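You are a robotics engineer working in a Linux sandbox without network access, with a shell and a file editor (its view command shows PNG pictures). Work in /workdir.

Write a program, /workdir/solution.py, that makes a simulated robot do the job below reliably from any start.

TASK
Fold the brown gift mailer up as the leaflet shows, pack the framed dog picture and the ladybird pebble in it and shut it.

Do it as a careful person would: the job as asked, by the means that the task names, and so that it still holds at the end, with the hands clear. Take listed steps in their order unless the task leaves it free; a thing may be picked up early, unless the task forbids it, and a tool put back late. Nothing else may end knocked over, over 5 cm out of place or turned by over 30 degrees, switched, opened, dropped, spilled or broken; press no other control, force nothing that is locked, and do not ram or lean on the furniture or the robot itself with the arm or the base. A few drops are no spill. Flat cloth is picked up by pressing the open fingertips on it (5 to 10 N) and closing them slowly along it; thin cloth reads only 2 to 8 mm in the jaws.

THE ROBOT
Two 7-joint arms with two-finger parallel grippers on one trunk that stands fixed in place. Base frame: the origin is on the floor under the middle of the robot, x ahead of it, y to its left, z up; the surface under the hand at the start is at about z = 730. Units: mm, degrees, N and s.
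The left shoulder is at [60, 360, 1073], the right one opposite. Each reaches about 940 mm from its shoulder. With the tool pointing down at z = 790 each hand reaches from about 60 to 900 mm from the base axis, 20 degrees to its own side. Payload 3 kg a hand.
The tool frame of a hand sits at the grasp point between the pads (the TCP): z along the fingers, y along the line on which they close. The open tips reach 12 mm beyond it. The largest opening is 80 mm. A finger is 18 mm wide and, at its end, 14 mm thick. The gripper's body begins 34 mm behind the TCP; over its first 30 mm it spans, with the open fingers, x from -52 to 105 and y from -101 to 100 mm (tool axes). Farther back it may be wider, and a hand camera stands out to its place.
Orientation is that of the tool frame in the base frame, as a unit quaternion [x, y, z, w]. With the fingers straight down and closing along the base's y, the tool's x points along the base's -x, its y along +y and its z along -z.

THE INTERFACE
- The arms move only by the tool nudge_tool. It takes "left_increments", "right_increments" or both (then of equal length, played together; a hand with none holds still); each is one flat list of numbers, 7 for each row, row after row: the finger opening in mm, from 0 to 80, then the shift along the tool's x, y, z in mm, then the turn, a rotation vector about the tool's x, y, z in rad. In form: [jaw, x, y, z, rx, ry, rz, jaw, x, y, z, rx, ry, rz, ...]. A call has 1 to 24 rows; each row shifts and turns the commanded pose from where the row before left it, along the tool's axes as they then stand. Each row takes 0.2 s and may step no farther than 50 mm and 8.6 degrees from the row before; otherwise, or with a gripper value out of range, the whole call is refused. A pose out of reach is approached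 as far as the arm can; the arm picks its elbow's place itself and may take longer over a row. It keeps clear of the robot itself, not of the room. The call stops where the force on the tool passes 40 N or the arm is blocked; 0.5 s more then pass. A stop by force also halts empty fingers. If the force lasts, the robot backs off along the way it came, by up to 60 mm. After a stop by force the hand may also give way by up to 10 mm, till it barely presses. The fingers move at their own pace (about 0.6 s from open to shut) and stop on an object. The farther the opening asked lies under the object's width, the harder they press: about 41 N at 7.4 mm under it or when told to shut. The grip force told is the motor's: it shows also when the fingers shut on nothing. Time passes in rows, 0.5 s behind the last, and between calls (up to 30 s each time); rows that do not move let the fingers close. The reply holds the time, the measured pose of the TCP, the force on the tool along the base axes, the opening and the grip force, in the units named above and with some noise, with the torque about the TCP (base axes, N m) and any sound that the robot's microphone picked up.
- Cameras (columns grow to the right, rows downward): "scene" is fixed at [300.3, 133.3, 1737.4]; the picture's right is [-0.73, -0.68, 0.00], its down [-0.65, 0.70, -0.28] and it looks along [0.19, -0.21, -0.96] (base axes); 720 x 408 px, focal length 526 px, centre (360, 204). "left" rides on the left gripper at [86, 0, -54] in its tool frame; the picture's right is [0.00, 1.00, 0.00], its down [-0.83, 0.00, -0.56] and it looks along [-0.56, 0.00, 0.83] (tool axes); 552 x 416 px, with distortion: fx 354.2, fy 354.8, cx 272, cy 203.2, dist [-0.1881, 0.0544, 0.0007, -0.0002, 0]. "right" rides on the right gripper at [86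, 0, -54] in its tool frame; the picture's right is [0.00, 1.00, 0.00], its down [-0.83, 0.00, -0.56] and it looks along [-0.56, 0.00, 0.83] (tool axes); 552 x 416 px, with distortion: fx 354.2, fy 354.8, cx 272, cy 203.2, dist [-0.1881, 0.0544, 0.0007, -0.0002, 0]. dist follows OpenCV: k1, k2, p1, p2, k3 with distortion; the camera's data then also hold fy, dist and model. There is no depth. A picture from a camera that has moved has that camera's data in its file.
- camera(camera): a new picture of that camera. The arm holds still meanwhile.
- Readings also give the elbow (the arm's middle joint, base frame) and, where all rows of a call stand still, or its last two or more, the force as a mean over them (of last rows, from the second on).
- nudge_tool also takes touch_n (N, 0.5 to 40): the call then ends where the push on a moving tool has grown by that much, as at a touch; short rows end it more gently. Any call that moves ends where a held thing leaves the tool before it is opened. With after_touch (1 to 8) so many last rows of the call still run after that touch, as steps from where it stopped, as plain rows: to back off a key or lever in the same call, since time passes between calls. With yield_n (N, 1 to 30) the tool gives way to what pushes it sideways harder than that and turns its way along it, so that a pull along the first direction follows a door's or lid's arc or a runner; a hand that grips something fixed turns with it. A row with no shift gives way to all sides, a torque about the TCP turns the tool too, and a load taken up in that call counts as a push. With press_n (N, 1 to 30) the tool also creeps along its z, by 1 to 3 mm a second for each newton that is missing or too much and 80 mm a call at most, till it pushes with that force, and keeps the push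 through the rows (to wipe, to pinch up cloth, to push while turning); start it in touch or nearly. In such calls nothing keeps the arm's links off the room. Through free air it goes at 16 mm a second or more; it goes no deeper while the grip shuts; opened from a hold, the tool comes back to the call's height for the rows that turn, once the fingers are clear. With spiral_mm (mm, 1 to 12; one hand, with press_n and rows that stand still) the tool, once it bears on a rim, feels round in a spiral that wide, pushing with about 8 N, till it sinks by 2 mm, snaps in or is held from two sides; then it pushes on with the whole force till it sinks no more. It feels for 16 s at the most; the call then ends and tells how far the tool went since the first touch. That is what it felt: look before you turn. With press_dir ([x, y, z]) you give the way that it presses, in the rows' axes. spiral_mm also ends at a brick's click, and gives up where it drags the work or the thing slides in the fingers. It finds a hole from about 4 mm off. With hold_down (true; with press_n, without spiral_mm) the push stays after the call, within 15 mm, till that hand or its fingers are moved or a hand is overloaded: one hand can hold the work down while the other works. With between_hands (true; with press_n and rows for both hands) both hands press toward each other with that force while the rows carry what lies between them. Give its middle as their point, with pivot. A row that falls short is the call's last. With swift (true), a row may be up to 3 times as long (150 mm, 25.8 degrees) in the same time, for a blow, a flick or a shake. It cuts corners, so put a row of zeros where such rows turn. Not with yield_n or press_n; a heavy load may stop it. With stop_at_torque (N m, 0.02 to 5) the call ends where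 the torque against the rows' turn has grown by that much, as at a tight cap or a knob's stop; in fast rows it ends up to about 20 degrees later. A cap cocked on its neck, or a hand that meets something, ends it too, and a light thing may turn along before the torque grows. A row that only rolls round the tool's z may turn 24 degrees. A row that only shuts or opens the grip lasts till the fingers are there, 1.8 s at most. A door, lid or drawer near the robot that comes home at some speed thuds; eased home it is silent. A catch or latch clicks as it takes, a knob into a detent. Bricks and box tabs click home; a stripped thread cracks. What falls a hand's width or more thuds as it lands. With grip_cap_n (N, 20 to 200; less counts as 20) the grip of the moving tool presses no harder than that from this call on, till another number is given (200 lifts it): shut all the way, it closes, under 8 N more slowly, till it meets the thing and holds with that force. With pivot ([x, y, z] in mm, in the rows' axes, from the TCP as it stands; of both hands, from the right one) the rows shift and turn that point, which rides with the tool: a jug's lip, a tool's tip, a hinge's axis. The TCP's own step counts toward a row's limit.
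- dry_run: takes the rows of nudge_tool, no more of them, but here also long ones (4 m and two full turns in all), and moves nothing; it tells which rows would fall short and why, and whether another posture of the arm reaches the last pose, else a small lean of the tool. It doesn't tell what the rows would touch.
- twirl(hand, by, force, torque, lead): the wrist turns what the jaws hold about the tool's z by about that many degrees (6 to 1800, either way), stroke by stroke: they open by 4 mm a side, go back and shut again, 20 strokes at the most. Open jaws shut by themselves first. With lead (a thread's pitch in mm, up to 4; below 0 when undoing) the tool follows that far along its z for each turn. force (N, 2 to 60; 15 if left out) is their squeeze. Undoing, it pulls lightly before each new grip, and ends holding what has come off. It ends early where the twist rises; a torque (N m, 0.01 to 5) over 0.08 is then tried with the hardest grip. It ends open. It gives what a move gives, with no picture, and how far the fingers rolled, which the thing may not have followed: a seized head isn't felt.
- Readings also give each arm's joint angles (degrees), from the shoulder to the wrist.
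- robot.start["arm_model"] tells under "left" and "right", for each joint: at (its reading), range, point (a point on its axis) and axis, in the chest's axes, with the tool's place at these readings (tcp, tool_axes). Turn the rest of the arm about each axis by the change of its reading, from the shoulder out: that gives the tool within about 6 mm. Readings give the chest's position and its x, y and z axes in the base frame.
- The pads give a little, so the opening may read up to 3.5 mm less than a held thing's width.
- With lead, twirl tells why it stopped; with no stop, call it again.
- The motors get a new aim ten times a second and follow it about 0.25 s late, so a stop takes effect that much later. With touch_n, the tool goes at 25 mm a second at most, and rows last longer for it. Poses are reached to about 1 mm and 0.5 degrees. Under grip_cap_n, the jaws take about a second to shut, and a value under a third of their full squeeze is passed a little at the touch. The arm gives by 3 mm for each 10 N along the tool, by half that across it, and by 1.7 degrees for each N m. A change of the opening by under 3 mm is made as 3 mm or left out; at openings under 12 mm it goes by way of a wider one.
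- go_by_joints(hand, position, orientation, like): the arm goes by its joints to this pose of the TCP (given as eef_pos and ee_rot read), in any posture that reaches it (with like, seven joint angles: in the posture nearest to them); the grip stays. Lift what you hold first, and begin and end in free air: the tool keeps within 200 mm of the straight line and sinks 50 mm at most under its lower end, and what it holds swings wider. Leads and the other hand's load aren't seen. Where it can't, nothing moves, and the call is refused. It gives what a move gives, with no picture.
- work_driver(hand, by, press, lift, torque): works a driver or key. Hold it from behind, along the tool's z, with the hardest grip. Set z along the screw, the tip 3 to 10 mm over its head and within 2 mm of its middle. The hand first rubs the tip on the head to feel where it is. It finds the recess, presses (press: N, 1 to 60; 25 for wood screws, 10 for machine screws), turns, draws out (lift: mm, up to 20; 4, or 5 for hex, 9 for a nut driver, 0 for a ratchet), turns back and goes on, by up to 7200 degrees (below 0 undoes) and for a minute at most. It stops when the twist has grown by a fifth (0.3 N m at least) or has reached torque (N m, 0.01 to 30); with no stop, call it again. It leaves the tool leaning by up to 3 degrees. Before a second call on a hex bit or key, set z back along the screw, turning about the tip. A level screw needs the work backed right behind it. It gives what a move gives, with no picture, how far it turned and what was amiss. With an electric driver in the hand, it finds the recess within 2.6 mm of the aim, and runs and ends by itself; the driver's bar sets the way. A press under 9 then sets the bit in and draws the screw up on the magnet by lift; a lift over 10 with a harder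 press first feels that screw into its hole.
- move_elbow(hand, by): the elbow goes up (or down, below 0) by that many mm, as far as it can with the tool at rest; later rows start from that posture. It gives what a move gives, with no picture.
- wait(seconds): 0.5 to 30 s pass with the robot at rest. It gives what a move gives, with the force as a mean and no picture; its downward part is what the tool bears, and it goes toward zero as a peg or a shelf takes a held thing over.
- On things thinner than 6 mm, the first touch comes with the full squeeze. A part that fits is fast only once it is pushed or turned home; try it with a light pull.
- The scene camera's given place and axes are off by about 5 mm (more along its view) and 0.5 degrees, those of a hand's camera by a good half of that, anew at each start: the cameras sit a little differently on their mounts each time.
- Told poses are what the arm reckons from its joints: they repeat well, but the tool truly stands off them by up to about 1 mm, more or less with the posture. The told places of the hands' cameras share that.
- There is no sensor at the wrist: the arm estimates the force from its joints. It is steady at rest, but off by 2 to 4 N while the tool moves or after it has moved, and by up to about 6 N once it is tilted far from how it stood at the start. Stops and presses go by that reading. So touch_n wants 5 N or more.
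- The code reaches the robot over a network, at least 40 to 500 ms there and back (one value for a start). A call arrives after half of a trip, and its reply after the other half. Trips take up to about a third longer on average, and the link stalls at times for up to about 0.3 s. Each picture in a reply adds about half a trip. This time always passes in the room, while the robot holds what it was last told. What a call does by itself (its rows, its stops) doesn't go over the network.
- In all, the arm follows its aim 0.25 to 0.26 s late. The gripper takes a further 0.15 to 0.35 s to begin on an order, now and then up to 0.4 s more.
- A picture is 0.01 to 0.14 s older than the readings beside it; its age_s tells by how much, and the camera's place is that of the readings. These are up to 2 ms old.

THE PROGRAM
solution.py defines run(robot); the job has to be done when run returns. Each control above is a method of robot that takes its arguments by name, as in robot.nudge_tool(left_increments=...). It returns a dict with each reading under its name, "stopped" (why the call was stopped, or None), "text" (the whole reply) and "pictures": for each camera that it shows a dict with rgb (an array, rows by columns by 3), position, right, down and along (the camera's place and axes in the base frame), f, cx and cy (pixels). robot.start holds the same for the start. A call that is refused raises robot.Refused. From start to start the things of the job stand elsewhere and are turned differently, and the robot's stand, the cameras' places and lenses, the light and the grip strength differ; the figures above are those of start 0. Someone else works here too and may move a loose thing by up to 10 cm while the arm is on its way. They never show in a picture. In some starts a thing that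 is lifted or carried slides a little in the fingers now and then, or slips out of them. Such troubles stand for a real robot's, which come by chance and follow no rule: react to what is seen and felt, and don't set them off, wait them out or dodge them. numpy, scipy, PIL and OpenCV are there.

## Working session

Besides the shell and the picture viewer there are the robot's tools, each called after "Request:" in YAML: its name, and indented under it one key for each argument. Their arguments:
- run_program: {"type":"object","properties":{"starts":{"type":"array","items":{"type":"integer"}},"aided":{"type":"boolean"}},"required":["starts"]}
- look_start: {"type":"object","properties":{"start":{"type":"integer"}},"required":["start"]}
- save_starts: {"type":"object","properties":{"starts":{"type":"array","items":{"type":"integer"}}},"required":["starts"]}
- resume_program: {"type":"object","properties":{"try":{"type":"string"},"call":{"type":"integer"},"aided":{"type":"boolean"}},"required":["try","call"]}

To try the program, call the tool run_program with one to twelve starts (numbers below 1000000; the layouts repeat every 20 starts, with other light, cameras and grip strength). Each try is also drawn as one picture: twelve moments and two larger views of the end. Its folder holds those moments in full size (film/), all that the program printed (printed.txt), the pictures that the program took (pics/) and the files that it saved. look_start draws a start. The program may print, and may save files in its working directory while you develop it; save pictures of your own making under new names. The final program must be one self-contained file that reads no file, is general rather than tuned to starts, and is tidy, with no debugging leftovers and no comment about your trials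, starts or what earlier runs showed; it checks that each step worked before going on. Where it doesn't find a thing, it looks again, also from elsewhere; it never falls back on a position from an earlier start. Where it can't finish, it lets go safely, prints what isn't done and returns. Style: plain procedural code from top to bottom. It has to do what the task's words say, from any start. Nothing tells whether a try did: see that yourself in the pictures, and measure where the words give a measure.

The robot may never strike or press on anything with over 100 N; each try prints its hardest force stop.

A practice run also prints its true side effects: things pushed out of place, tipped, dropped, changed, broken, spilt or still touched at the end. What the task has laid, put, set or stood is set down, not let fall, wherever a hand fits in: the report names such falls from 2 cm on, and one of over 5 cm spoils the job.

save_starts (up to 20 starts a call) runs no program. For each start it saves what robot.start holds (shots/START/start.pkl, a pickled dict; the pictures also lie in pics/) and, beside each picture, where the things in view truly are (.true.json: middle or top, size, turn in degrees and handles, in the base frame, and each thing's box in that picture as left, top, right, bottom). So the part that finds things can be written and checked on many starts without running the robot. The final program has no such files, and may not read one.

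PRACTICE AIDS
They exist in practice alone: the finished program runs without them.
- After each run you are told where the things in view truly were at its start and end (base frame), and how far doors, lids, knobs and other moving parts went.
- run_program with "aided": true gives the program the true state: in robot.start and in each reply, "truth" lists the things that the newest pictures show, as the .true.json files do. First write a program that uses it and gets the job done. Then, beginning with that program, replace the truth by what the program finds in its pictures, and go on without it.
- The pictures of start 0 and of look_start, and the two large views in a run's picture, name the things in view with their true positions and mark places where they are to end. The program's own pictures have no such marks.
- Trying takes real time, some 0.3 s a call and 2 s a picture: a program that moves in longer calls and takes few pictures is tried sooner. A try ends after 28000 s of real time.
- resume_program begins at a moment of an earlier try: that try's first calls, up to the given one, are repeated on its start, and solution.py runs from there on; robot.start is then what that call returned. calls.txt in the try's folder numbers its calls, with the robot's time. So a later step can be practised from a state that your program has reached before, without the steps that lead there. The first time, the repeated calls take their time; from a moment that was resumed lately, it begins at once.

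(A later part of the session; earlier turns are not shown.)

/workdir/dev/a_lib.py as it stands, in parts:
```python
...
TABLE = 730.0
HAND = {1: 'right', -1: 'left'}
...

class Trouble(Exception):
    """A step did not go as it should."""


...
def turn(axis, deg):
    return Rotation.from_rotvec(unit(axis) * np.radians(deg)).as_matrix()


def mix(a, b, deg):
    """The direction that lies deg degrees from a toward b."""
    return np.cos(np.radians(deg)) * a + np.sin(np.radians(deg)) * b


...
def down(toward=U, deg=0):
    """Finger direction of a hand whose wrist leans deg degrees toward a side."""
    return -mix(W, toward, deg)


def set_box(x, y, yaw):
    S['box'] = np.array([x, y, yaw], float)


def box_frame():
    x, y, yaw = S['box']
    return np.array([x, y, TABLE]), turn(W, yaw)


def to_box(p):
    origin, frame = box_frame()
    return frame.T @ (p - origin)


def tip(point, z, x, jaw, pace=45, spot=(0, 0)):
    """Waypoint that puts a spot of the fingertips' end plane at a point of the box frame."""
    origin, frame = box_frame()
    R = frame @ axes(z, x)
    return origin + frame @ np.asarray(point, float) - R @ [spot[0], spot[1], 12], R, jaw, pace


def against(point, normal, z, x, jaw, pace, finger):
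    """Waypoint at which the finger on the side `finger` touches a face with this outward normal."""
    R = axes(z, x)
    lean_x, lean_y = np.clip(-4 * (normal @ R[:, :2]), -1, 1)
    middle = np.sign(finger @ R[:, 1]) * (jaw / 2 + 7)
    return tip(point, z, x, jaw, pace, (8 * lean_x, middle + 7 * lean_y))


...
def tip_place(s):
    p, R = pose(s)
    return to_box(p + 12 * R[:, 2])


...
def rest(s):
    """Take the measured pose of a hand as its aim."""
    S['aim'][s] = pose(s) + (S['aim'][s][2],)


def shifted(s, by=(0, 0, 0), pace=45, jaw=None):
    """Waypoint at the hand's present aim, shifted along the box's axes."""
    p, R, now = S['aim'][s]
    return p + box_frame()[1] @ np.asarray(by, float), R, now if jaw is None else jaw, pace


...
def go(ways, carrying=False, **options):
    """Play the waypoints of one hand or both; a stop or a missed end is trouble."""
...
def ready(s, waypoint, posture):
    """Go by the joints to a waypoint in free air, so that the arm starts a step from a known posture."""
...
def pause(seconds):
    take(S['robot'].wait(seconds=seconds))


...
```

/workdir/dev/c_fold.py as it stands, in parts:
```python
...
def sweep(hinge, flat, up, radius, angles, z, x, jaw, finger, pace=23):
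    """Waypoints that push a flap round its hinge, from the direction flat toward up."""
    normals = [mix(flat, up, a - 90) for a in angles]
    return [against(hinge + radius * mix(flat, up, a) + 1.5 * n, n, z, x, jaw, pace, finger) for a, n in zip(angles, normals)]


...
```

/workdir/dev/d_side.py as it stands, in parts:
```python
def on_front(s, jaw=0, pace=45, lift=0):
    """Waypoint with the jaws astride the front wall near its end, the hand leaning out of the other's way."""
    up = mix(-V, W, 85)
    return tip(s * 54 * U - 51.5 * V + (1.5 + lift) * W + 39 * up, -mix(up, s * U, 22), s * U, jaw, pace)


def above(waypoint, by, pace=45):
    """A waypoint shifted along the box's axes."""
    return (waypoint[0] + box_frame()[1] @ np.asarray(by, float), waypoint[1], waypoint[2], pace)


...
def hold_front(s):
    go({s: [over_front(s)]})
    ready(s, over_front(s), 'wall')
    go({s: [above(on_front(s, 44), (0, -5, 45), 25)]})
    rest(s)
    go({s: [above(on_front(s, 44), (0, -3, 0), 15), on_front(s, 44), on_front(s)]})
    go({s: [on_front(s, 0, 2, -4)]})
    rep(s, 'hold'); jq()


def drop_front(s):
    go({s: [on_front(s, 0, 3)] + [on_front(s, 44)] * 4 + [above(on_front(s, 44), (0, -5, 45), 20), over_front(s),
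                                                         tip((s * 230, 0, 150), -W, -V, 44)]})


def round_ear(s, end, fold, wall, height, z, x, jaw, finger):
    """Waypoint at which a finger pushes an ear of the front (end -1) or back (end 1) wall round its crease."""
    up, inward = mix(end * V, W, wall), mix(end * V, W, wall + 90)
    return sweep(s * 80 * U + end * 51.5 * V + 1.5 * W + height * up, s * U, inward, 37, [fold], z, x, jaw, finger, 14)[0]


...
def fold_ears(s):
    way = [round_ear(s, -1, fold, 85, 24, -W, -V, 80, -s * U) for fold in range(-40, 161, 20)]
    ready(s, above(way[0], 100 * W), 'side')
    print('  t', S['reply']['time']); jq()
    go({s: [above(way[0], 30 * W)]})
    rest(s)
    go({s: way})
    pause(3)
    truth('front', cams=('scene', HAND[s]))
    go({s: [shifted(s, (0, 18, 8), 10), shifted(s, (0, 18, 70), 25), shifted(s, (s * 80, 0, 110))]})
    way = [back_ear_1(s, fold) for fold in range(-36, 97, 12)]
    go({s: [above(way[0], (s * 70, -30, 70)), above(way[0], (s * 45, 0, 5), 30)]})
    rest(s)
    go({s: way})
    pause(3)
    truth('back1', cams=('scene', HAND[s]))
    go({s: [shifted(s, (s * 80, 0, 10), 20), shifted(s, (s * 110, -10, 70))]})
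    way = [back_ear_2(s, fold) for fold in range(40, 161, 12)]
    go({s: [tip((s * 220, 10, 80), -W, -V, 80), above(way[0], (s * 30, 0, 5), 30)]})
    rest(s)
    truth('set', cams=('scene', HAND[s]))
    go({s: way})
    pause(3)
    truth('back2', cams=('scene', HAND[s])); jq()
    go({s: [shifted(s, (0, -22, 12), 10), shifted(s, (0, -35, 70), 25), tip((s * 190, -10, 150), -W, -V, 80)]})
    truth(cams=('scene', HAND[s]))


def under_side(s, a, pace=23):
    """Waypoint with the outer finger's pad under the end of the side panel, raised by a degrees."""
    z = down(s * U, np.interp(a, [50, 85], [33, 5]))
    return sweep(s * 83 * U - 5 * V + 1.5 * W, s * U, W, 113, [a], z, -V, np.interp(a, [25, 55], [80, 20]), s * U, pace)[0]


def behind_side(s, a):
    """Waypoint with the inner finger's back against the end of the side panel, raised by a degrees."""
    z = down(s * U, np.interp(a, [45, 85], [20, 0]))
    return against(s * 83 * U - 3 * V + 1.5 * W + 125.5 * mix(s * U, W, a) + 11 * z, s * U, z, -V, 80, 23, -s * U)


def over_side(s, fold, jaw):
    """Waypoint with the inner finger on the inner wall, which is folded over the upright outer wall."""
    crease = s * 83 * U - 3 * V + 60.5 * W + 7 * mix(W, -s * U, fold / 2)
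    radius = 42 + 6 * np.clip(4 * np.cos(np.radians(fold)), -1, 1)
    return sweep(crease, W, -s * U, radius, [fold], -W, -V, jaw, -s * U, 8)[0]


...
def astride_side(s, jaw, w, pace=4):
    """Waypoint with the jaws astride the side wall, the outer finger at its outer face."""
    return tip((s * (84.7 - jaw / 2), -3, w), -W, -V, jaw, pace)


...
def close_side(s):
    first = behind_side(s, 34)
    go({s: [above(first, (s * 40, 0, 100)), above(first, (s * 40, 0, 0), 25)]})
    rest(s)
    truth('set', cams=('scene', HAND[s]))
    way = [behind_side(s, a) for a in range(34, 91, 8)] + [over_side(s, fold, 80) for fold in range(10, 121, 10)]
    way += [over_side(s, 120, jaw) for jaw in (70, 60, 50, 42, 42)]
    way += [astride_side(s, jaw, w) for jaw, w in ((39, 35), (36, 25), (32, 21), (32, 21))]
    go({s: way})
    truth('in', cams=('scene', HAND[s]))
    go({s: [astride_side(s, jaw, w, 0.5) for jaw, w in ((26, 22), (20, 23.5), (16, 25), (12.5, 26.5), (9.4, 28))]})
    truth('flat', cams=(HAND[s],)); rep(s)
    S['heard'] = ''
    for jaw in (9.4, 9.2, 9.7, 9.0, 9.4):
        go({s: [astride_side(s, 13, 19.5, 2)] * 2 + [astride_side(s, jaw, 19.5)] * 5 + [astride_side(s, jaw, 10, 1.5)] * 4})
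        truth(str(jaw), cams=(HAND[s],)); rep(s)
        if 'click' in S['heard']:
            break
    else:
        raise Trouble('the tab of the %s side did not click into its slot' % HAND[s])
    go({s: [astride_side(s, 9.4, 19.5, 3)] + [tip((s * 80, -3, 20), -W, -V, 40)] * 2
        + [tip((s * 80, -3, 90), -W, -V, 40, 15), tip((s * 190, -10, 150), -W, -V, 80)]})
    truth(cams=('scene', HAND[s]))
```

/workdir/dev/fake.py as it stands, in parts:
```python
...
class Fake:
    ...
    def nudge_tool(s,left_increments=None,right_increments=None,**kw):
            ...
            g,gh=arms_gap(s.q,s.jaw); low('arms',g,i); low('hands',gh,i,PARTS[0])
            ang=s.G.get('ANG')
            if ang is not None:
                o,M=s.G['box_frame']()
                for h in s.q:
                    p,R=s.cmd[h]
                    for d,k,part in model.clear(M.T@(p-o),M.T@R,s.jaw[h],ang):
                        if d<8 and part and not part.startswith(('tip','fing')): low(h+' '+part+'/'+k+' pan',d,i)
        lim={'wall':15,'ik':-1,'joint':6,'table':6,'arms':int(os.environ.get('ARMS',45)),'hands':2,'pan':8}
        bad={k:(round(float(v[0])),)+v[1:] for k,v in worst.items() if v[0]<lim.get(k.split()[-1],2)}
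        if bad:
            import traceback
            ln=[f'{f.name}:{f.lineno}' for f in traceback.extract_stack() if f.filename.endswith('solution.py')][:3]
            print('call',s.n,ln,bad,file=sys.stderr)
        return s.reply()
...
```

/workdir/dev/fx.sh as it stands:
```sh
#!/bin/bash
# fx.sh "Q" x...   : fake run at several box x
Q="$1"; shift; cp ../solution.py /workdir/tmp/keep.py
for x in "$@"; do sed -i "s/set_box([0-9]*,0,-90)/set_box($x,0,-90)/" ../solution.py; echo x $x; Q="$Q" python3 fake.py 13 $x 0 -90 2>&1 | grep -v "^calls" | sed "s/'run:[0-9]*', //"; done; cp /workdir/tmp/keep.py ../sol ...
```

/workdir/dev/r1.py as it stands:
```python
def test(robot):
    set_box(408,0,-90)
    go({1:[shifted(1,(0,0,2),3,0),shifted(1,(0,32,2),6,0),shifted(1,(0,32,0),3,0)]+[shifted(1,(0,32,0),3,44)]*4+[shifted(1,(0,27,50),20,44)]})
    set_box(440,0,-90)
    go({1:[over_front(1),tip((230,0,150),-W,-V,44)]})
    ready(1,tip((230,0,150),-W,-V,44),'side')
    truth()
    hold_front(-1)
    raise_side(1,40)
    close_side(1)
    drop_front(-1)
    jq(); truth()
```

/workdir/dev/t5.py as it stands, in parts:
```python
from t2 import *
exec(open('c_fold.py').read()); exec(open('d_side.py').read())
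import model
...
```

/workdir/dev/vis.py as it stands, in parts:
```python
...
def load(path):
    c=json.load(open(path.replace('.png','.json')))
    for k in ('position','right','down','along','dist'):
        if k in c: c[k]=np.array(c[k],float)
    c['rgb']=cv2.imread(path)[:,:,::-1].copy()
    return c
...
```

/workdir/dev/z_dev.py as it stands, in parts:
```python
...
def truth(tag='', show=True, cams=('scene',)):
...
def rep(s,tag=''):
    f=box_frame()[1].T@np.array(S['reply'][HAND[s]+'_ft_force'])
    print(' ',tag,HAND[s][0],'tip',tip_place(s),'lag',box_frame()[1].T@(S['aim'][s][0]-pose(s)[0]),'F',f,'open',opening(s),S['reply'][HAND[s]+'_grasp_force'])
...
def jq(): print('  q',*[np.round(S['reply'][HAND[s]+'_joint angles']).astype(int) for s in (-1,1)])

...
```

Request:
resume_program:
  try: "042_start13"
  call: 150
  aided: true

```text
start 13: the program ran to its end; ended at 343 s after 24 calls; force stops 1, the hardest at 46 N; side effects: gift box front is still touched; gift box right dust is still touched; gift box right inner is still touched; picture: runs/043_start13/film.png
truly, at the start (base frame, mm): brown gift mailer middle [452.0, -41.0, 731.0], turned -94.0 degrees; framed dog picture middle [523.0, -290.0, 738.0], turned -141.0 degrees; brown gift mailer inside top [456.0, -41.0, 733.0], turned -94.0 degrees; ladybird pebble middle [536.0, 242.0, 740.0], turned -96.0 degrees; brown gift mailer right inner wall middle [438.0, -218.0, 731.0], turned to -0.0 degrees (shut 90.0, open 0.0); brown gift mailer left lid wing middle [619.0, 40.0, 731.0], turned to 0.0 degrees (shut 90.0, open 0.0); brown gift mailer right wall top middle [441.0, -187.0, 731.0], turned to -0.0 degrees (shut 90.0, open 0.0); brown gift mailer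 left back ear middle [539.0, 55.0, 731.0], turned to 0.0 degrees (shut 90.0, open 0.0); brown gift mailer right outer wall middle [443.0, -154.0, 731.0], turned to -0.0 degrees (shut 90.0, open 0.0); brown gift mailer right back ear middle [523.0, -149.0, 731.0], turned to 0.0 degrees (shut 90.0, open 0.0); brown gift mailer left inner wall middle [465.0, 136.0, 731.0], turned to -0.0 degrees (shut 90.0, open 0.0); brown gift mailer left wall top middle [463.0, 104.0, 731.0], turned to -0.0 degrees (shut 90.0, open 0.0); brown gift mailer left outer wall middle [460.0, 72.0, 731.0], turned to -0.0 degrees (shut 90.0, open 0.0); brown gift mailer right lid wing middle [605.0, -146.0, 731.0], turned to 0.0 degrees (shut 90.0, open 0.0); brown gift mailer right front ear middle [365.0, -137.0, 731.0], turned to -0.0 degrees (shut 90.0, open 0.0); mailer leaflet middle [871.0, 3.0, 863.0], turned -89.0 degrees
truly, at the end (base frame, mm): brown gift mailer middle [441.0, 1.0, 732.0], turned -89.0 degrees; framed dog picture middle [523.0, -290.0, 738.0], turned -141.0 degrees; brown gift mailer inside top [445.0, 1.0, 733.0], turned -89.0 degrees; ladybird pebble middle [536.0, 242.0, 740.0], turned -96.0 degrees; brown gift mailer right wall top middle [442.0, -79.0, 793.0], turned to 52.3 degrees (shut 90.0, open 0.0); brown gift mailer left front ear middle [409.0, 81.0, 761.0], turned to 89.4 degrees (shut 90.0, open 0.0); brown gift mailer right inner wall middle [442.0, -51.0, 807.0], turned to 11.0 degrees (shut 90.0, open 0.0); brown gift mailer right lid wing middle [494.0, -92.0, 841.0], turned to 1.2 degrees (shut 90.0, open 0.0); brown gift mailer left wall top middle [440.0, 81.0, 791.0], turned to 84.2 degrees (shut 90.0, open 0.0); brown gift mailer left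 inner wall middle [440.0, 77.0, 763.0], turned to 95.1 degrees (shut 90.0, open 0.0); brown gift mailer left outer wall middle [440.0, 84.0, 761.0], turned to 89.5 degrees (shut 90.0, open 0.0); brown gift mailer front wall middle [388.0, 0.0, 761.0], turned to 86.1 degrees (shut 90.0, open 0.0); brown gift mailer right outer wall middle [442.0, -82.0, 761.0], turned to 90.3 degrees (shut 90.0, open 0.0); brown gift mailer right front ear middle [411.0, -78.0, 761.0], turned to 92.3 degrees (shut 90.0, open 0.0); brown gift mailer left back ear middle [470.0, 81.0, 760.0], turned to 89.4 degrees (shut 90.0, open 0.0); brown gift mailer lid middle [494.0, 2.0, 841.0], turned to 2.0 degrees (shut 90.0, open 0.0)
truly, parts that move: brown gift mailer right inner wall turns from 90 (shut) to 0 (open) degrees: -0 at the start, -0.1 to 11.2 on the way, 11 at the end; brown gift mailer left lid wing turns from 90 (shut) to 0 (open) degrees: 0 at the start, -0.1 to 0 on the way, -0.1 at the end; brown gift mailer right wall top turns from 90 (shut) to 0 (open) degrees: -0 at the start, -0 to 52.4 on the way, 52.3 at the end; brown gift mailer left back ear turns from 90 (shut) to 0 (open) degrees: 0 at the start, -1.1 to 163.9 on the way, 89.4 at the end; brown gift mailer right outer wall turns from 90 (shut) to 0 (open) degrees: -0 at the start, -0 to 90.5 on the way, 90.3 at the end; brown gift mailer right back ear turns from 90 (shut) to 0 (open) degrees: 0 at the start, 0 to 91.3 on the way, 91 at the end; brown gift mailer left inner wall turns from 90 (shut) to 0 (open) degrees: -0 at the start, -0 to 111.4 on the way, 95.1 at the end; brown gift mailer left wall top turns from 90 (shut) to 0 (open) degrees: -0 at the start, -0.5 to 84.7 on the way, 84.2 at the end
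   T ([438.0, 0.0, 731.0], -90.0, 0) Lfrontear=89 Linner=94 Louter=90 Lwalltop=85 Rbackear=91 Rfrontear=92
  hold l tip [-54.5 -54.4  39. ] lag [ 0.6 -0.6 -2.6] F [ 0.3  1.  10.1] open 2.8 29.9
  q [ -7  33  48 153  30 -15 -89] [ 11  -5   8 156   1  29  18]
  lifted T ([439.0, -1.0, 775.0], -90.0, 3) back=89 front=89 Lfrontear=89 Linner=95 Louter=90 Lwalltop=85 lid=3 Rbackear=91 Rfrontear=92
  down T ([440.0, -1.0, 735.0], -90.0, 4) back=89 front=89 Lbackear=89 Lfrontear=89 Linner=95 Louter=90 Lwalltop=85 Rbackear=91 Rfrontear=92 Rinner=4 Router=8 Rwalltop=4
   l tip [-54.1 -54.1  38.9] lag [ 0.1 -0.8 -2.6] F [-0.6 -0.2 10.7] open 2.8 30.2
  set T ([440.0, -1.0, 734.0], -90.0, 3) back=89 front=88 Lbackear=89 Lfrontear=89 Linner=95 Louter=90 Lwalltop=85 lid=3 Rbackear=91 Rfrontear=92
TROUBLE stopped in row 3 (right hand): the force on the tool passed its limit at 46 N (the readings are from after the stop); the commanded pose is now the measured one ['test:488', 'close_side:431']
[]
   r tip [85.3  3.4 86.1] lag [0. 0. 0.] F [-1.3 -1.3 -0.7] open 80.0 0.1
[36.7, 13.9, -0.8, 146.4, 2.5, 14.4, 35.3]
   l tip [-56.2 -53.4  39.1] lag [0. 0. 0.] F [ 0.6  2.4 -1.2] open 2.9 29.7
[-5.6, 31.6, 46.5, 153.0, 29.0, -14.0, -86.3]
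   T ([441.0, 1.0, 732.0], -89.0, 0) back=88 front=86 Lfrontear=89 Linner=95 Louter=90 Lwalltop=84 lid=2 Rinner=11 Router=90 Rwalltop=52
```

```bash
cd /workdir/runs/043_start13; ls pics film; tail -8 calls.txt
```

```text
film:
00_170s.png
01_181s.png
02_201s.png
03_213s.png
04_239s.png
05_254s.png
06_285s.png
07_303s.png
08_323s.png
09_327s.png
10_343s.png
11_343s.png

pics:
187_left.json
187_left.png
192_scene.json
192_scene.png
200_scene.json
200_scene.png
201_right.json
201_right.png
204_scene.json
204_scene.png
205_right.json
205_right.png
208_scene.json
208_scene.png
209_right.json
209_right.png
212_scene.json
212_scene.png
167 327.5 s camera
168 333.1 s nudge_tool
169 335.2 s nudge_tool
170 335.4 s camera
171 335.7 s camera
172 341.3 s nudge_tool
173 342.4 s nudge_tool
174 342.6 s camera
```

View /workdir/runs/043_start13/film.png

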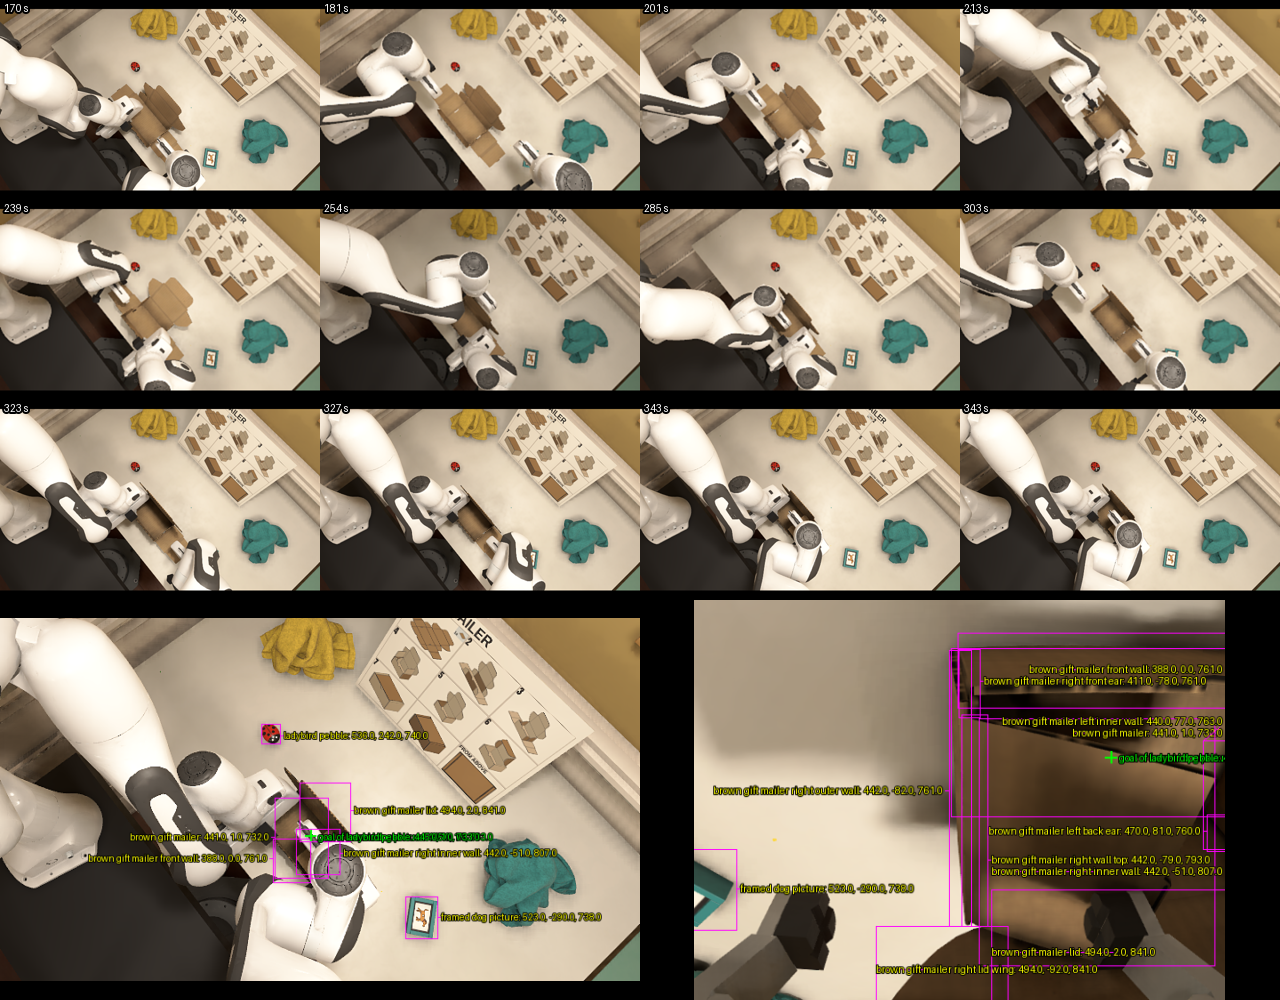

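```bash
cd /workdir/dev; python3 - <<'E'
s=open('d_side.py').read()
s=s.replace("up = mix(-V, W, 85)","up = mix(-V, W, 88.5)").replace("round_ear(s, -1, fold, 85, 24,","round_ear(s, -1, fold, 88.5, 24,")
s=s.replace("above(on_front(s, 44), (0, -5, 45), 25)","above(on_front(s, 44), (0, -10, 45), 25)").replace("above(on_front(s, 44), (0, -3, 0), 15)","above(on_front(s, 44), (0, -8, 0), 15)").replace("(0, -5, 45), 20)","(0, -10, 45), 20)")
s=s.replace("against(s * 83 * U - 3 * V + 1.5 * W + 125.5","against(s * 83 * U - 14 * V + 1.5 * W + 125.5")
s=s.replace("crease = s * 83 * U - 3 * V + 60.5 * W","crease = s * 83 * U + np.interp(fold, [90, 120], [-14, -1]) * V + 60.5 * W")
s=s.replace("tip((s * (84.7 - jaw / 2), -3, w)","tip((s * (84.7 - jaw / 2), -1, w)")
s=s.replace("[tip((s * 80, -3, 20), -W, -V, 40)] * 2","[tip((s * 80, -1, 20), -W, -V, 40)] * 2").replace("tip((s * 80, -3, 90), -W, -V, 40, 15)","tip((s * 84, -12, 90), -W, -V, 40, 15)")
s=s.replace("sweep(s * 83 * U - 5 * V + 1.5 * W, s * U, W, 113,","sweep(s * 83 * U - 14 * V + 1.5 * W, s * U, W, 113,")
open('d_side.py','w').write(s)
E
./mk.sh a_lib.py c_fold.py d_side.py z_dev.py r1.py; Q="30 -5 5 160 0 30 30 -45 63 59 146 -131 24 30" python3 fake.py 13 408 0 -90
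```

```text
  q [ -6  31  43 153  16 -10 -76] [ 15  -5   4 156   1  29  18]
  q [  2  -5  17 156   3  29  17] [ 32  -4  -7 155  -1  29  25]
calls 21 {'left': array([  2.,  -5.,  17., 156.,   3.,  29.,  17.]), 'right': array([ 32.,  -4.,  -7., 155.,  -1.,  29.,  25.])}call 16 ['run:467', 'test:488', 'close_side:431'] {'arms': (40, 15, '')}
call 17 ['run:467', 'test:488', 'close_side:433'] {'arms': (44, 1, '')}
```

Request:
resume_program:
  try: "042_start13"
  call: 150
  aided: true

```text
start 13: the program ran to its end; ended at 376 s after 37 calls; force stops 0; side effects: none; picture: runs/044_start13/film.png
truly, at the start (base frame, mm): brown gift mailer middle [452.0, -41.0, 731.0], turned -94.0 degrees; framed dog picture middle [523.0, -290.0, 738.0], turned -141.0 degrees; brown gift mailer inside top [456.0, -41.0, 733.0], turned -94.0 degrees; ladybird pebble middle [536.0, 242.0, 740.0], turned -96.0 degrees; brown gift mailer right inner wall middle [438.0, -218.0, 731.0], turned to -0.0 degrees (shut 90.0, open 0.0); brown gift mailer left lid wing middle [619.0, 40.0, 731.0], turned to 0.0 degrees (shut 90.0, open 0.0); brown gift mailer right wall top middle [441.0, -187.0, 731.0], turned to -0.0 degrees (shut 90.0, open 0.0); brown gift mailer left back ear middle [539.0, 55.0, 731.0], turned to 0.0 degrees (shut 90.0, open 0.0); brown gift mailer right outer wall middle [443.0, -154.0, 731.0], turned to -0.0 degrees (shut 90.0, open 0.0); brown gift mailer right back ear middle [523.0, -149.0, 731.0], turned to 0.0 degrees (shut 90.0, open 0.0); brown gift mailer left inner wall middle [465.0, 136.0, 731.0], turned to -0.0 degrees (shut 90.0, open 0.0); brown gift mailer left wall top middle [463.0, 104.0, 731.0], turned to -0.0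 degrees (shut 90.0, open 0.0); brown gift mailer left outer wall middle [460.0, 72.0, 731.0], turned to -0.0 degrees (shut 90.0, open 0.0); brown gift mailer right lid wing middle [605.0, -146.0, 731.0], turned to 0.0 degrees (shut 90.0, open 0.0); brown gift mailer right front ear middle [365.0, -137.0, 731.0], turned to -0.0 degrees (shut 90.0, open 0.0); mailer leaflet middle [871.0, 3.0, 863.0], turned -89.0 degrees
truly, at the end (base frame, mm): brown gift mailer middle [439.0, 0.0, 731.0], turned -90.0 degrees; framed dog picture middle [523.0, -290.0, 738.0], turned -141.0 degrees; brown gift mailer inside top [443.0, 0.0, 733.0], turned -90.0 degrees; ladybird pebble middle [536.0, 242.0, 740.0], turned -96.0 degrees; brown gift mailer right lid wing middle [490.0, -94.0, 841.0], turned to -0.4 degrees (shut 90.0, open 0.0); brown gift mailer right wall top middle [439.0, -80.0, 790.0], turned to 90.9 degrees (shut 90.0, open 0.0); brown gift mailer left lid wing middle [491.0, 93.0, 841.0], turned to -0.1 degrees (shut 90.0, open 0.0); brown gift mailer right outer wall middle [439.0, -83.0, 761.0], turned to 89.5 degrees (shut 90.0, open 0.0); brown gift mailer right inner wall middle [439.0, -76.0, 762.0], turned to 88.4 degrees (shut 90.0, open 0.0); brown gift mailer right front ear middle [409.0, -80.0, 760.0], turned to 89.4 degrees (shut 90.0, open 0.0); brown gift mailer left wall top middle [440.0, 80.0, 791.0], turned to 84.5 degrees (shut 90.0, open 0.0); brown gift mailer left outer wall middle [440.0, 84.0, 761.0], turned to 89.5 degrees (shut 90.0, open 0.0); brown gift mailer tuck flap middle [489.0, 0.0, 916.0], turned to -0.4 degrees (shut 90.0, open 0.0); brown gift mailer left inner wall middle [440.0, 77.0, 762.0], turned to 94.7 degrees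 (shut 90.0, open 0.0); brown gift mailer left front ear middle [410.0, 80.0, 760.0], turned to 89.4 degrees (shut 90.0, open 0.0); brown gift mailer lid middle [490.0, 0.0, 840.0], turned to 2.2 degrees (shut 90.0, open 0.0)
truly, parts that move: brown gift mailer right inner wall turns from 90 (shut) to 0 (open) degrees: -0 at the start, -0.1 to 106.7 on the way, 88.4 at the end; brown gift mailer left lid wing turns from 90 (shut) to 0 (open) degrees: 0 at the start, -0.1 to 0 on the way, -0.1 at the end; brown gift mailer right wall top turns from 90 (shut) to 0 (open) degrees: -0 at the start, -0 to 98.4 on the way, 90.9 at the end; brown gift mailer left back ear turns from 90 (shut) to 0 (open) degrees: 0 at the start, 0 to 89.4 on the way, 89.4 at the end; brown gift mailer right outer wall turns from 90 (shut) to 0 (open) degrees: -0 at the start, -0 to 90.5 on the way, 89.5 at the end; brown gift mailer right back ear turns from 90 (shut) to 0 (open) degrees: 0 at the start, 0 to 91.1 on the way, 89.6 at the end; brown gift mailer left inner wall turns from 90 (shut) to 0 (open) degrees: -0 at the start, -0 to 94.7 on the way, 94.7 at the end; brown gift mailer left wall top turns from 90 (shut) to 0 (open) degrees: -0 at the start, -0 to 84.7 on the way, 84.5 at the end
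   T ([438.0, 0.0, 731.0], -90.0, 0) Lbackear=89 Lfrontear=89 Linner=94 Louter=90 Lwalltop=85 Rbackear=91 Rfrontear=92
  hold l tip [-53.5 -52.6  40.1] lag [-0.5  0.1 -3.6] F [-0.5 -0.9 19.7] open 2.8 30.3
  q [  -5   31   50  147   59   -8 -113] [ 12  -5   7 156   1  29  18]
  lifted T ([439.0, -1.0, 771.0], -90.0, 0) back=88 front=89 Lbackear=89 Lfrontear=89 Linner=95 Louter=90 Lwalltop=85 Rbackear=91 Rfrontear=92
  down T ([440.0, -1.0, 732.0], -90.0, 0) back=88 front=89 Lbackear=89 Lfrontear=89 Linner=95 Louter=90 Lwalltop=85 Rbackear=91 Rfrontear=92 Rinner=4 Router=8 Rwalltop=4
   l tip [-53.  -52.4  40.1] lag [-1.  -0.2 -3.6] F [-1.8 -1.8 12. ] open 2.8 30.2
  set T ([439.0, -1.0, 732.0], -90.0, 0) back=88 front=89 Lbackear=89 Lfrontear=89 Linner=95 Louter=90 Lwalltop=85 lid=2 Rbackear=91 Rfrontear=92
  in T ([440.0, 0.0, 732.0], -90.0, 0) back=88 front=89 Lfrontear=89 Linner=95 Louter=90 Lwalltop=85 lid=2 Rfrontear=90 Rinner=52 Router=90 Rwalltop=98
  flat T ([441.0, 1.0, 732.0], -90.0, 1) back=88 front=89 Lfrontear=89 Linner=95 Louter=90 Lwalltop=85 Rfrontear=90 Rinner=102 Router=90 Rwalltop=78
   r tip [79.8 -0.3 26.9] lag [ 0.2 -0.7  1.1] F [ 2.1 -2.4 -1.8] open 9.5 2.7
  9.4 T ([440.0, 1.0, 731.0], -90.0, 0) back=89 front=89 Lfrontear=89 Linner=95 Louter=90 Lwalltop=84 Rfrontear=89 Rinner=89 Router=90 Rwalltop=92
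   r tip [79.6 -0.5 15.7] lag [ 0.4 -0.4 -5.7] F [ 0.3 -1.4  9.9] open 9.6 2.8
   T ([439.0, 0.0, 732.0], -90.0, 1) back=89 front=89 Lfrontear=89 Linner=95 Louter=90 Lwalltop=84 lid=2 Rfrontear=89 Rinner=88 Rwalltop=91
  q [ 17  -5   2 156   1  29  18] [ 13  -4  12 155   2  29  24]
   T ([439.0, 0.0, 731.0], -90.0, 0) Lfrontear=89 Linner=95 Louter=90 Lwalltop=84 lid=2 Rfrontear=89 Rinner=88 Router=90 Rwalltop=91
```

```bash
cd /workdir/dev; tail -2 ../runs/044_start13/calls.txt; python3 -c "
import json
for t in json.load(open('/workdir/shots/13/pics/000_scene.true.json'))['things']:
    if 'dog' in t['name'] or 'pebble' in t['name']: print(t)"
cat > e_pack.py <<'E'


# ---------------------------------------------------------------- packing

def pick(s, thing):
    """Grip a thing across its width and lift it a little; returns the camera's direction."""
    width, offset = THINGS[thing['name']]['width'], THINGS[thing['name']]['offset']
    x = box_frame()[1].T @ turn(W, thing['yaw'])[:, 0]
    x *= np.sign(x @ mix(-V, s * U, 35))
    point = to_box(np.array([*thing['at'], TABLE])) + offset * x
    go({s: [tip(point + 110 * W, -W, x, 80), tip(point + 35 * W, -W, x, 80, 25)]})
    rest(s)
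    go({s: [tip(point + 4.5 * W, -W, x, 80, 10), tip(point + 4.5 * W, -W, x, 0)]})
    go({s: [shifted(s)]})
    rep(s, 'grip')
    go({s: [shifted(s, 12 * W, 6)]}, carrying=True)


def pack(s, thing):
    width, u, w = (THINGS[thing['name']][key] for key in ('width', 'u', 'w'))
    pick(s, thing)
    out = max(0, 240 - s * tip_place(s)[0])
    go({s: [shifted(s, (s * out, 0, 15), 20), tip((s * 240, -10, 45), -W, -V, 0, 25), tip((s * 160, -10, 85), -W, -V, 0, 25)]},
       carrying=True)
    truth('carry', cams=(HAND[s],))
    go({s: [tip((u, -10, 85), -W, -V, 0, 25), tip((u, -10, 30), -W, -V, 0, 14), tip((u, -10, w), -W, -V, 0, 4)]}, carrying=True)
    rep(s, 'low')
    inward = -np.sign(u) * 2.5
    go({s: [tip((u + inward, -10, w), -W, -V, width + 6)] * 5})
    truth('free', cams=(HAND[s],))
    go({s: [tip((u + inward, -12, 90), -W, -V, width + 6, 15), tip((s * 230, -12, 130), -W, -V, 70)]})


# ---------------------------------------------------------------- shutting

def on_rim(s, w, pace=45):
    """Waypoint with both fingertips on the front wall's upper edge."""
    return tip((s * 24, -52.5, w), down(-V, 8), -V, 70, pace)


def hold_rim(s):
    ready(s, tip((s * 200, -40, 130), -W, -V, 70), 'side')
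    go({s: [on_rim(s, 100), on_rim(s, 70, 15)]})
    rest(s)
    go({s: [on_rim(s, 62, 4), on_rim(s, 53, 2)]})
    rep(s, 'rim')


def leave_rim(s):
    go({s: [on_rim(s, 63, 3), on_rim(s, 100, 20), tip((s * 230, -50, 130), -W, -V, 70)]})


def by_tuck(s, fold, jaw=0, pace=6, aside=0):
    """Waypoint with the jaws astride the side of the tuck flap, which is folded forward from the upright lid."""
    along = mix(W, -V, fold)
    z = -mix(s * U, along, 18)
    return tip(50.5 * V + 159.5 * W + 28 * along + s * (46 + aside) * U, z, along, jaw, pace)


def fold_tuck(s):
    ready(s, by_tuck(s, 2, 60, 45, 170), 'level')
    go({s: [by_tuck(s, 2, 60, 45, 45)]})
    rest(s)
    go({s: [by_tuck(s, 2, 60, 15), by_tuck(s, 2)]})
    rep(s, 'tuck'); jq()
    go({s: [by_tuck(s, fold) for fold in range(8, 111, 6)]})
    pause(4)
    truth('tuck', cams=('scene', HAND[s])); rep(s); jq()
    go({s: [by_tuck(s, fold) for fold in range(104, 61, -6)] + [by_tuck(s, 62, 40)] * 4
        + [by_tuck(s, 62, 40, 15, 45), by_tuck(s, 30, 60, 45, 110), by_tuck(s, 2, 60, 45, 140)]})


def by_wing(s, fold, jaw=60, pace=14):
    """Waypoint at which the front finger of a level hand pushes a wing round its crease."""
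    return sweep(s * 72 * U + 51.5 * V + 108 * W, s * U, -V, 38, [fold], -s * U, W, jaw, -V, pace)[0]


def astride_wing(s, jaw, pace=5):
    """Waypoint with the jaws round the lid and its folded wing."""
    return tip((s * 35, 53 - jaw / 2, 108), -s * U, W, jaw, pace)


def fold_wing(s):
    first = by_wing(s, -20)
    go({s: [above(first, (s * 70, 0, 30)), above(first, (s * 30, 0, 0), 25)]})
    rest(s)
    go({s: [by_wing(s, fold) for fold in range(-20, 141, 10)]})
    truth('wing', cams=('scene', HAND[s])); jq()
    go({s: [by_wing(s, 140, jaw) for jaw in (52, 44, 36, 30, 30)] + [astride_wing(s, jaw) for jaw in (26, 22, 18, 14, 14)]})
    pause(3)
    truth('squeezed', cams=('scene', HAND[s])); rep(s)
    go({s: [astride_wing(s, jaw) for jaw in (20, 28, 36, 44, 44)] + [by_wing(s, fold) for fold in (120, 105, 90, 75)]
        + [above(by_wing(s, 75), (s * 40, 0, 0), 15), above(by_wing(s, 75), (s * 130, 0, 70))]})
    truth('wing free', cams=('scene', HAND[s]))
E
python3 - <<'E'
s=open('a_lib.py').read()
s=s.replace("    'home':","    'level': (0, 30, 10, 150, -100, 70, 0),\n    'home':")
s=s.replace('''

class Trouble''','''
# Width between the jaws, grip's offset from the middle, place across the box and the fingertips' height there.
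THINGS = {
    'picture': dict(width=56, offset=12, u=19.5, w=18.5),
    'pebble': dict(width=40, offset=0, u=-27.5, w=21),
}


class Trouble''')
open('a_lib.py','w').write(s)
open('z_dev.py','a').write('''
def true_thing(name,cams=('scene',)):
    t=[x for n,x in truth('',False,cams).items() if name in n][0]
    return dict(name=name,at=t['centre'][:2],yaw=t['yaw'])
def things(cams=('scene',)):
    print('  ',[(n[-7:],np.round(to_box(np.array(x['centre']))).tolist(),x['yaw'],x.get('tilt')) for n,x in truth('',False,cams).items() if 'dog' in n or 'pebble' in n])
''')
E
cat > r1.py <<'E'
def test(robot):
    set_box(439,0,-90)
    pack(1,dict(name='picture',at=(523,-290),yaw=-141))
    pack(-1,dict(name='pebble',at=(536,242),yaw=-96))
    things(('scene','left'))
    hold_rim(-1)
    fold_tuck(1)
    fold_wing(1)
    ready(1,tip((260,0,170),-W,-V,70),'side')
    leave_rim(-1)
    hold_rim(1)
    ready(-1,by_tuck(-1,2,60,45,170),'level')
    fold_wing(-1)
    truth(); things()
E
./mk.sh a_lib.py c_fold.py d_side.py e_pack.py z_dev.py r1.py; sed -i 's/set_box(\[0-9\]\*,0,-90)/set_box([0-9]*,0,-90)/' fx.sh; V=1 ./fx.sh "17 -5 2 156 1 29 18 13 -4 12 155 2 29 24" 440 485; python3 opt.py right fold_tuck 0; python3 opt.py left test 0
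```

```text
186 375.2 s nudge_tool
187 375.3 s camera
{'name': 'framed dog picture', 'centre': [523.0, -290.0, 738.0], 'size': [78.0, 56.0, 16.0], 'yaw': -141.0, 'tilt': 0, 'foot_top_z': [730.0, 746.0], 'box': [456, 325, 487, 360]}
{'name': 'ladybird pebble', 'centre': [536.0, 242.0, 740.0], 'size': [52.0, 40.0, 20.0], 'yaw': -96.0, 'tilt': 0, 'foot_top_z': [730.0, 749.0], 'box': [294, 119, 315, 141]}
x 440
call 17 joints left [ 18  -5   7 161   2  24  24] swing 38 dev 2 gap [246. 226.] low 130 (999,)
call 20 joints right [-18  12  12 142  76  74  26] swing 77 dev 69 gap [117.  51.] low 106 (999,)
call 23 ['test:592', 'fold_tuck:520'] {'hands': (-5, 15, 'Lbody-Rcamera')}
call 24 ['test:592', 'fold_tuck:523'] {'hands': (-5, 3, 'Lbody-Rcamera')}
call 29 joints right [ 14 -10   1 157   0  33  15] swing 78 dev 83 gap [142.  92.] low 111 (999,)
call 31 joints right [ 18  -5   7 161   2  24  24] swing 10 dev 2 gap [242. 226.] low 130 (999,)
call 34 joints left [-18  12  12 142  76  74  26] swing 72 dev 63 gap [120.  51.] low 108 (999,)
  q [ 35  20   7 144 -36  13  77] [ -5  15  24 138  96  60  26]
  q [ 35  20   7 144 -36  13  77] [  -3   29   18  145  119   85 -107]
  q [ 35  20   7 144 -36  13  77] [ -9  40  22 129  95  75  12]
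  q [-10  40  23 129  95  74  12] [ 35  20   7 144 -36  13  77]
x 485
call 17 joints left [ 16   1   6 153   0  26  23] swing 35 dev 2 gap [236. 226.] low 129 (999,)
call 20 joints right [-24  18  19 134  74  72  29] swing 73 dev 65 gap [109.  51.] low 102 (999,)
call 23 ['test:592', 'fold_tuck:520'] {'hands': (-5, 15, 'Lbody-Rcamera')}
call 24 ['test:592', 'fold_tuck:523'] {'hands': (-5, 3, 'Lbody-Rcamera')}
call 29 joints right [ 12  -3   1 149   0  34  13] swing 76 dev 82 gap [140.  92.] low 104 (999,)
call 31 joints right [ 16   1   6 153   0  26  23] swing 10 dev 2 gap [239. 226.] low 130 (999,)
call 34 joints left [-24  18  19 134  74  72  29] swing 73 dev 61 gap [121.  51.] low 106 (999,)
call 38 ['test:598', 'fold_wing:546'] {'wall': (11, 16, '')}
  q [ 36  23   4 139 -28  14  66] [-12  21  30 131  90  57  29]
  q [ 36  23   4 139 -28  14  66] [ -10   33   24  138  116   79 -105]
  q [ 36  23   4 139 -28  14  66] [-15  45  28 121  90  70  16]
  q [-15  45  28 121  89  70  16] [ 36  23   4 139 -28  14  66]
x 440 poses 39 cands 27
   25 [-71  27  66 144  62  56  32] margin 24 j4 wall 99 gap 84 jump 26
   24 [-50  16  44 143  71  67  27] margin 24 j4 wall 99 gap 84 jump 22
   24 [-25  12  20 142  75  73  26] margin 23 j4 wall 99 gap 84 jump 21
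   23 [  0  12  -6 142  78  77  25] margin 23 j4 wall 99 gap 84 jump 20
   23 [ 25  13 -31 142  81  82  24] margin 22 j4 wall 99 gap 84 jump 19
x 485 poses 39 cands 25
   27 [  1  17  -6 134  78  78  28] margin 30 j4 wall 99 gap 84 jump 20
   27 [ 25  20 -31 134  82  85  27] margin 30 j4 wall 99 gap 84 jump 19
   27 [-24  18  19 134  74  72  29] margin 31 j4 wall 99 gap 84 jump 21
   27 [-48  22  44 135  68  64  31] margin 31 j4 wall 99 gap 84 jump 23
   27 [-67  35  64 136  56  52  38] margin 29 j2 wall 99 gap 84 jump 29
x 440 poses 17 cands 17
   25 [ 48  20 -55 141  85  90  23] margin 32 j4 wall 50 gap 98 jump 9
   25 [ 65  37 -73 141  94 107  23] margin 32 j4 wall 50 gap 98 jump 10
   25 [ 25  13 -31 142  81  82  24] margin 32 j4 wall 50 gap 98 jump 8
   25 [  0  12  -6 142  78  77  25] margin 32 j4 wall 50 gap 98 jump 8
   18 [ 72  60 -82 142 108 128  27] margin 31 j4 wall 50 gap 66 jump 8
x 485 poses 17 cands 16
   25 [ 50  30 -58 133  91  98  26] margin 40 j4 wall 50 gap 98 jump 6
   25 [ 29  20 -35 134  83  86  27] margin 40 j4 wall 50 gap 98 jump 8
   25 [ 63  50 -74 134 103 117  28] margin 38 j5 wall 50 gap 92 jump 8
   25 [  5  17 -10 134  79  79  28] margin 40 j4 wall 50 gap 98 jump 7
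   11 [-20  17  15 134  74  73  29] margin 39 j4 wall 21 gap 98 jump 8
```

```bash
cd /workdir/dev; sed -i "s/'level': (0, 30, 10, 150, -100, 70, 0)/'level': (25, 15, -32, 140, 82, 83, 25)/" a_lib.py; sed -i "s/-mix(s \* U, along, 18)/-mix(s * U, along, 11)/; s/28 \* along + s \* (46 + aside)/31 * along + s * (48 + aside)/" e_pack.py; ./mk.sh a_lib.py c_fold.py d_side.py e_pack.py z_dev.py r1.py; sed -i "s/'hands':2/'hands':12/" fake.py; ./fx.sh "17 -5 2 156 1 29 18 13 -4 12 155 2 29 24" 439
```

```text
x 439
call 23 ['test:592', 'fold_tuck:520'] {'hands': (10, 18, 'Lbody-Rcamera')}
call 24 ['test:592', 'fold_tuck:523'] {'hands': (10, 4, 'Lbody-Rcamera')}
call 27 ['test:593', 'fold_wing:543'] {'hands': (4, 7, 'Lbody-Rbody')}
call 28 ['test:593', 'fold_wing:546'] {'hands': (4, 1, 'Lbody-Rbody')}
call 37 ['test:598', 'fold_wing:543'] {'hands': (4, 7, 'Lbody-Rbody')}
call 38 ['test:598', 'fold_wing:546'] {'hands': (4, 1, 'Lbody-Rbody')}
  q [ 35  20   7 144 -37  13  77] [ 35  17 -19 139 103  78  24]
  q [ 35  20   7 144 -37  13  77] [ 37  29 -21 145 121  98 -98]
  q [ 35  20   7 144 -37  13  77] [ 29  38 -16 130 108  95  15]
  q [ 27  38 -14 130 108  94  15] [ 35  20   7 144 -37  13  77]
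```

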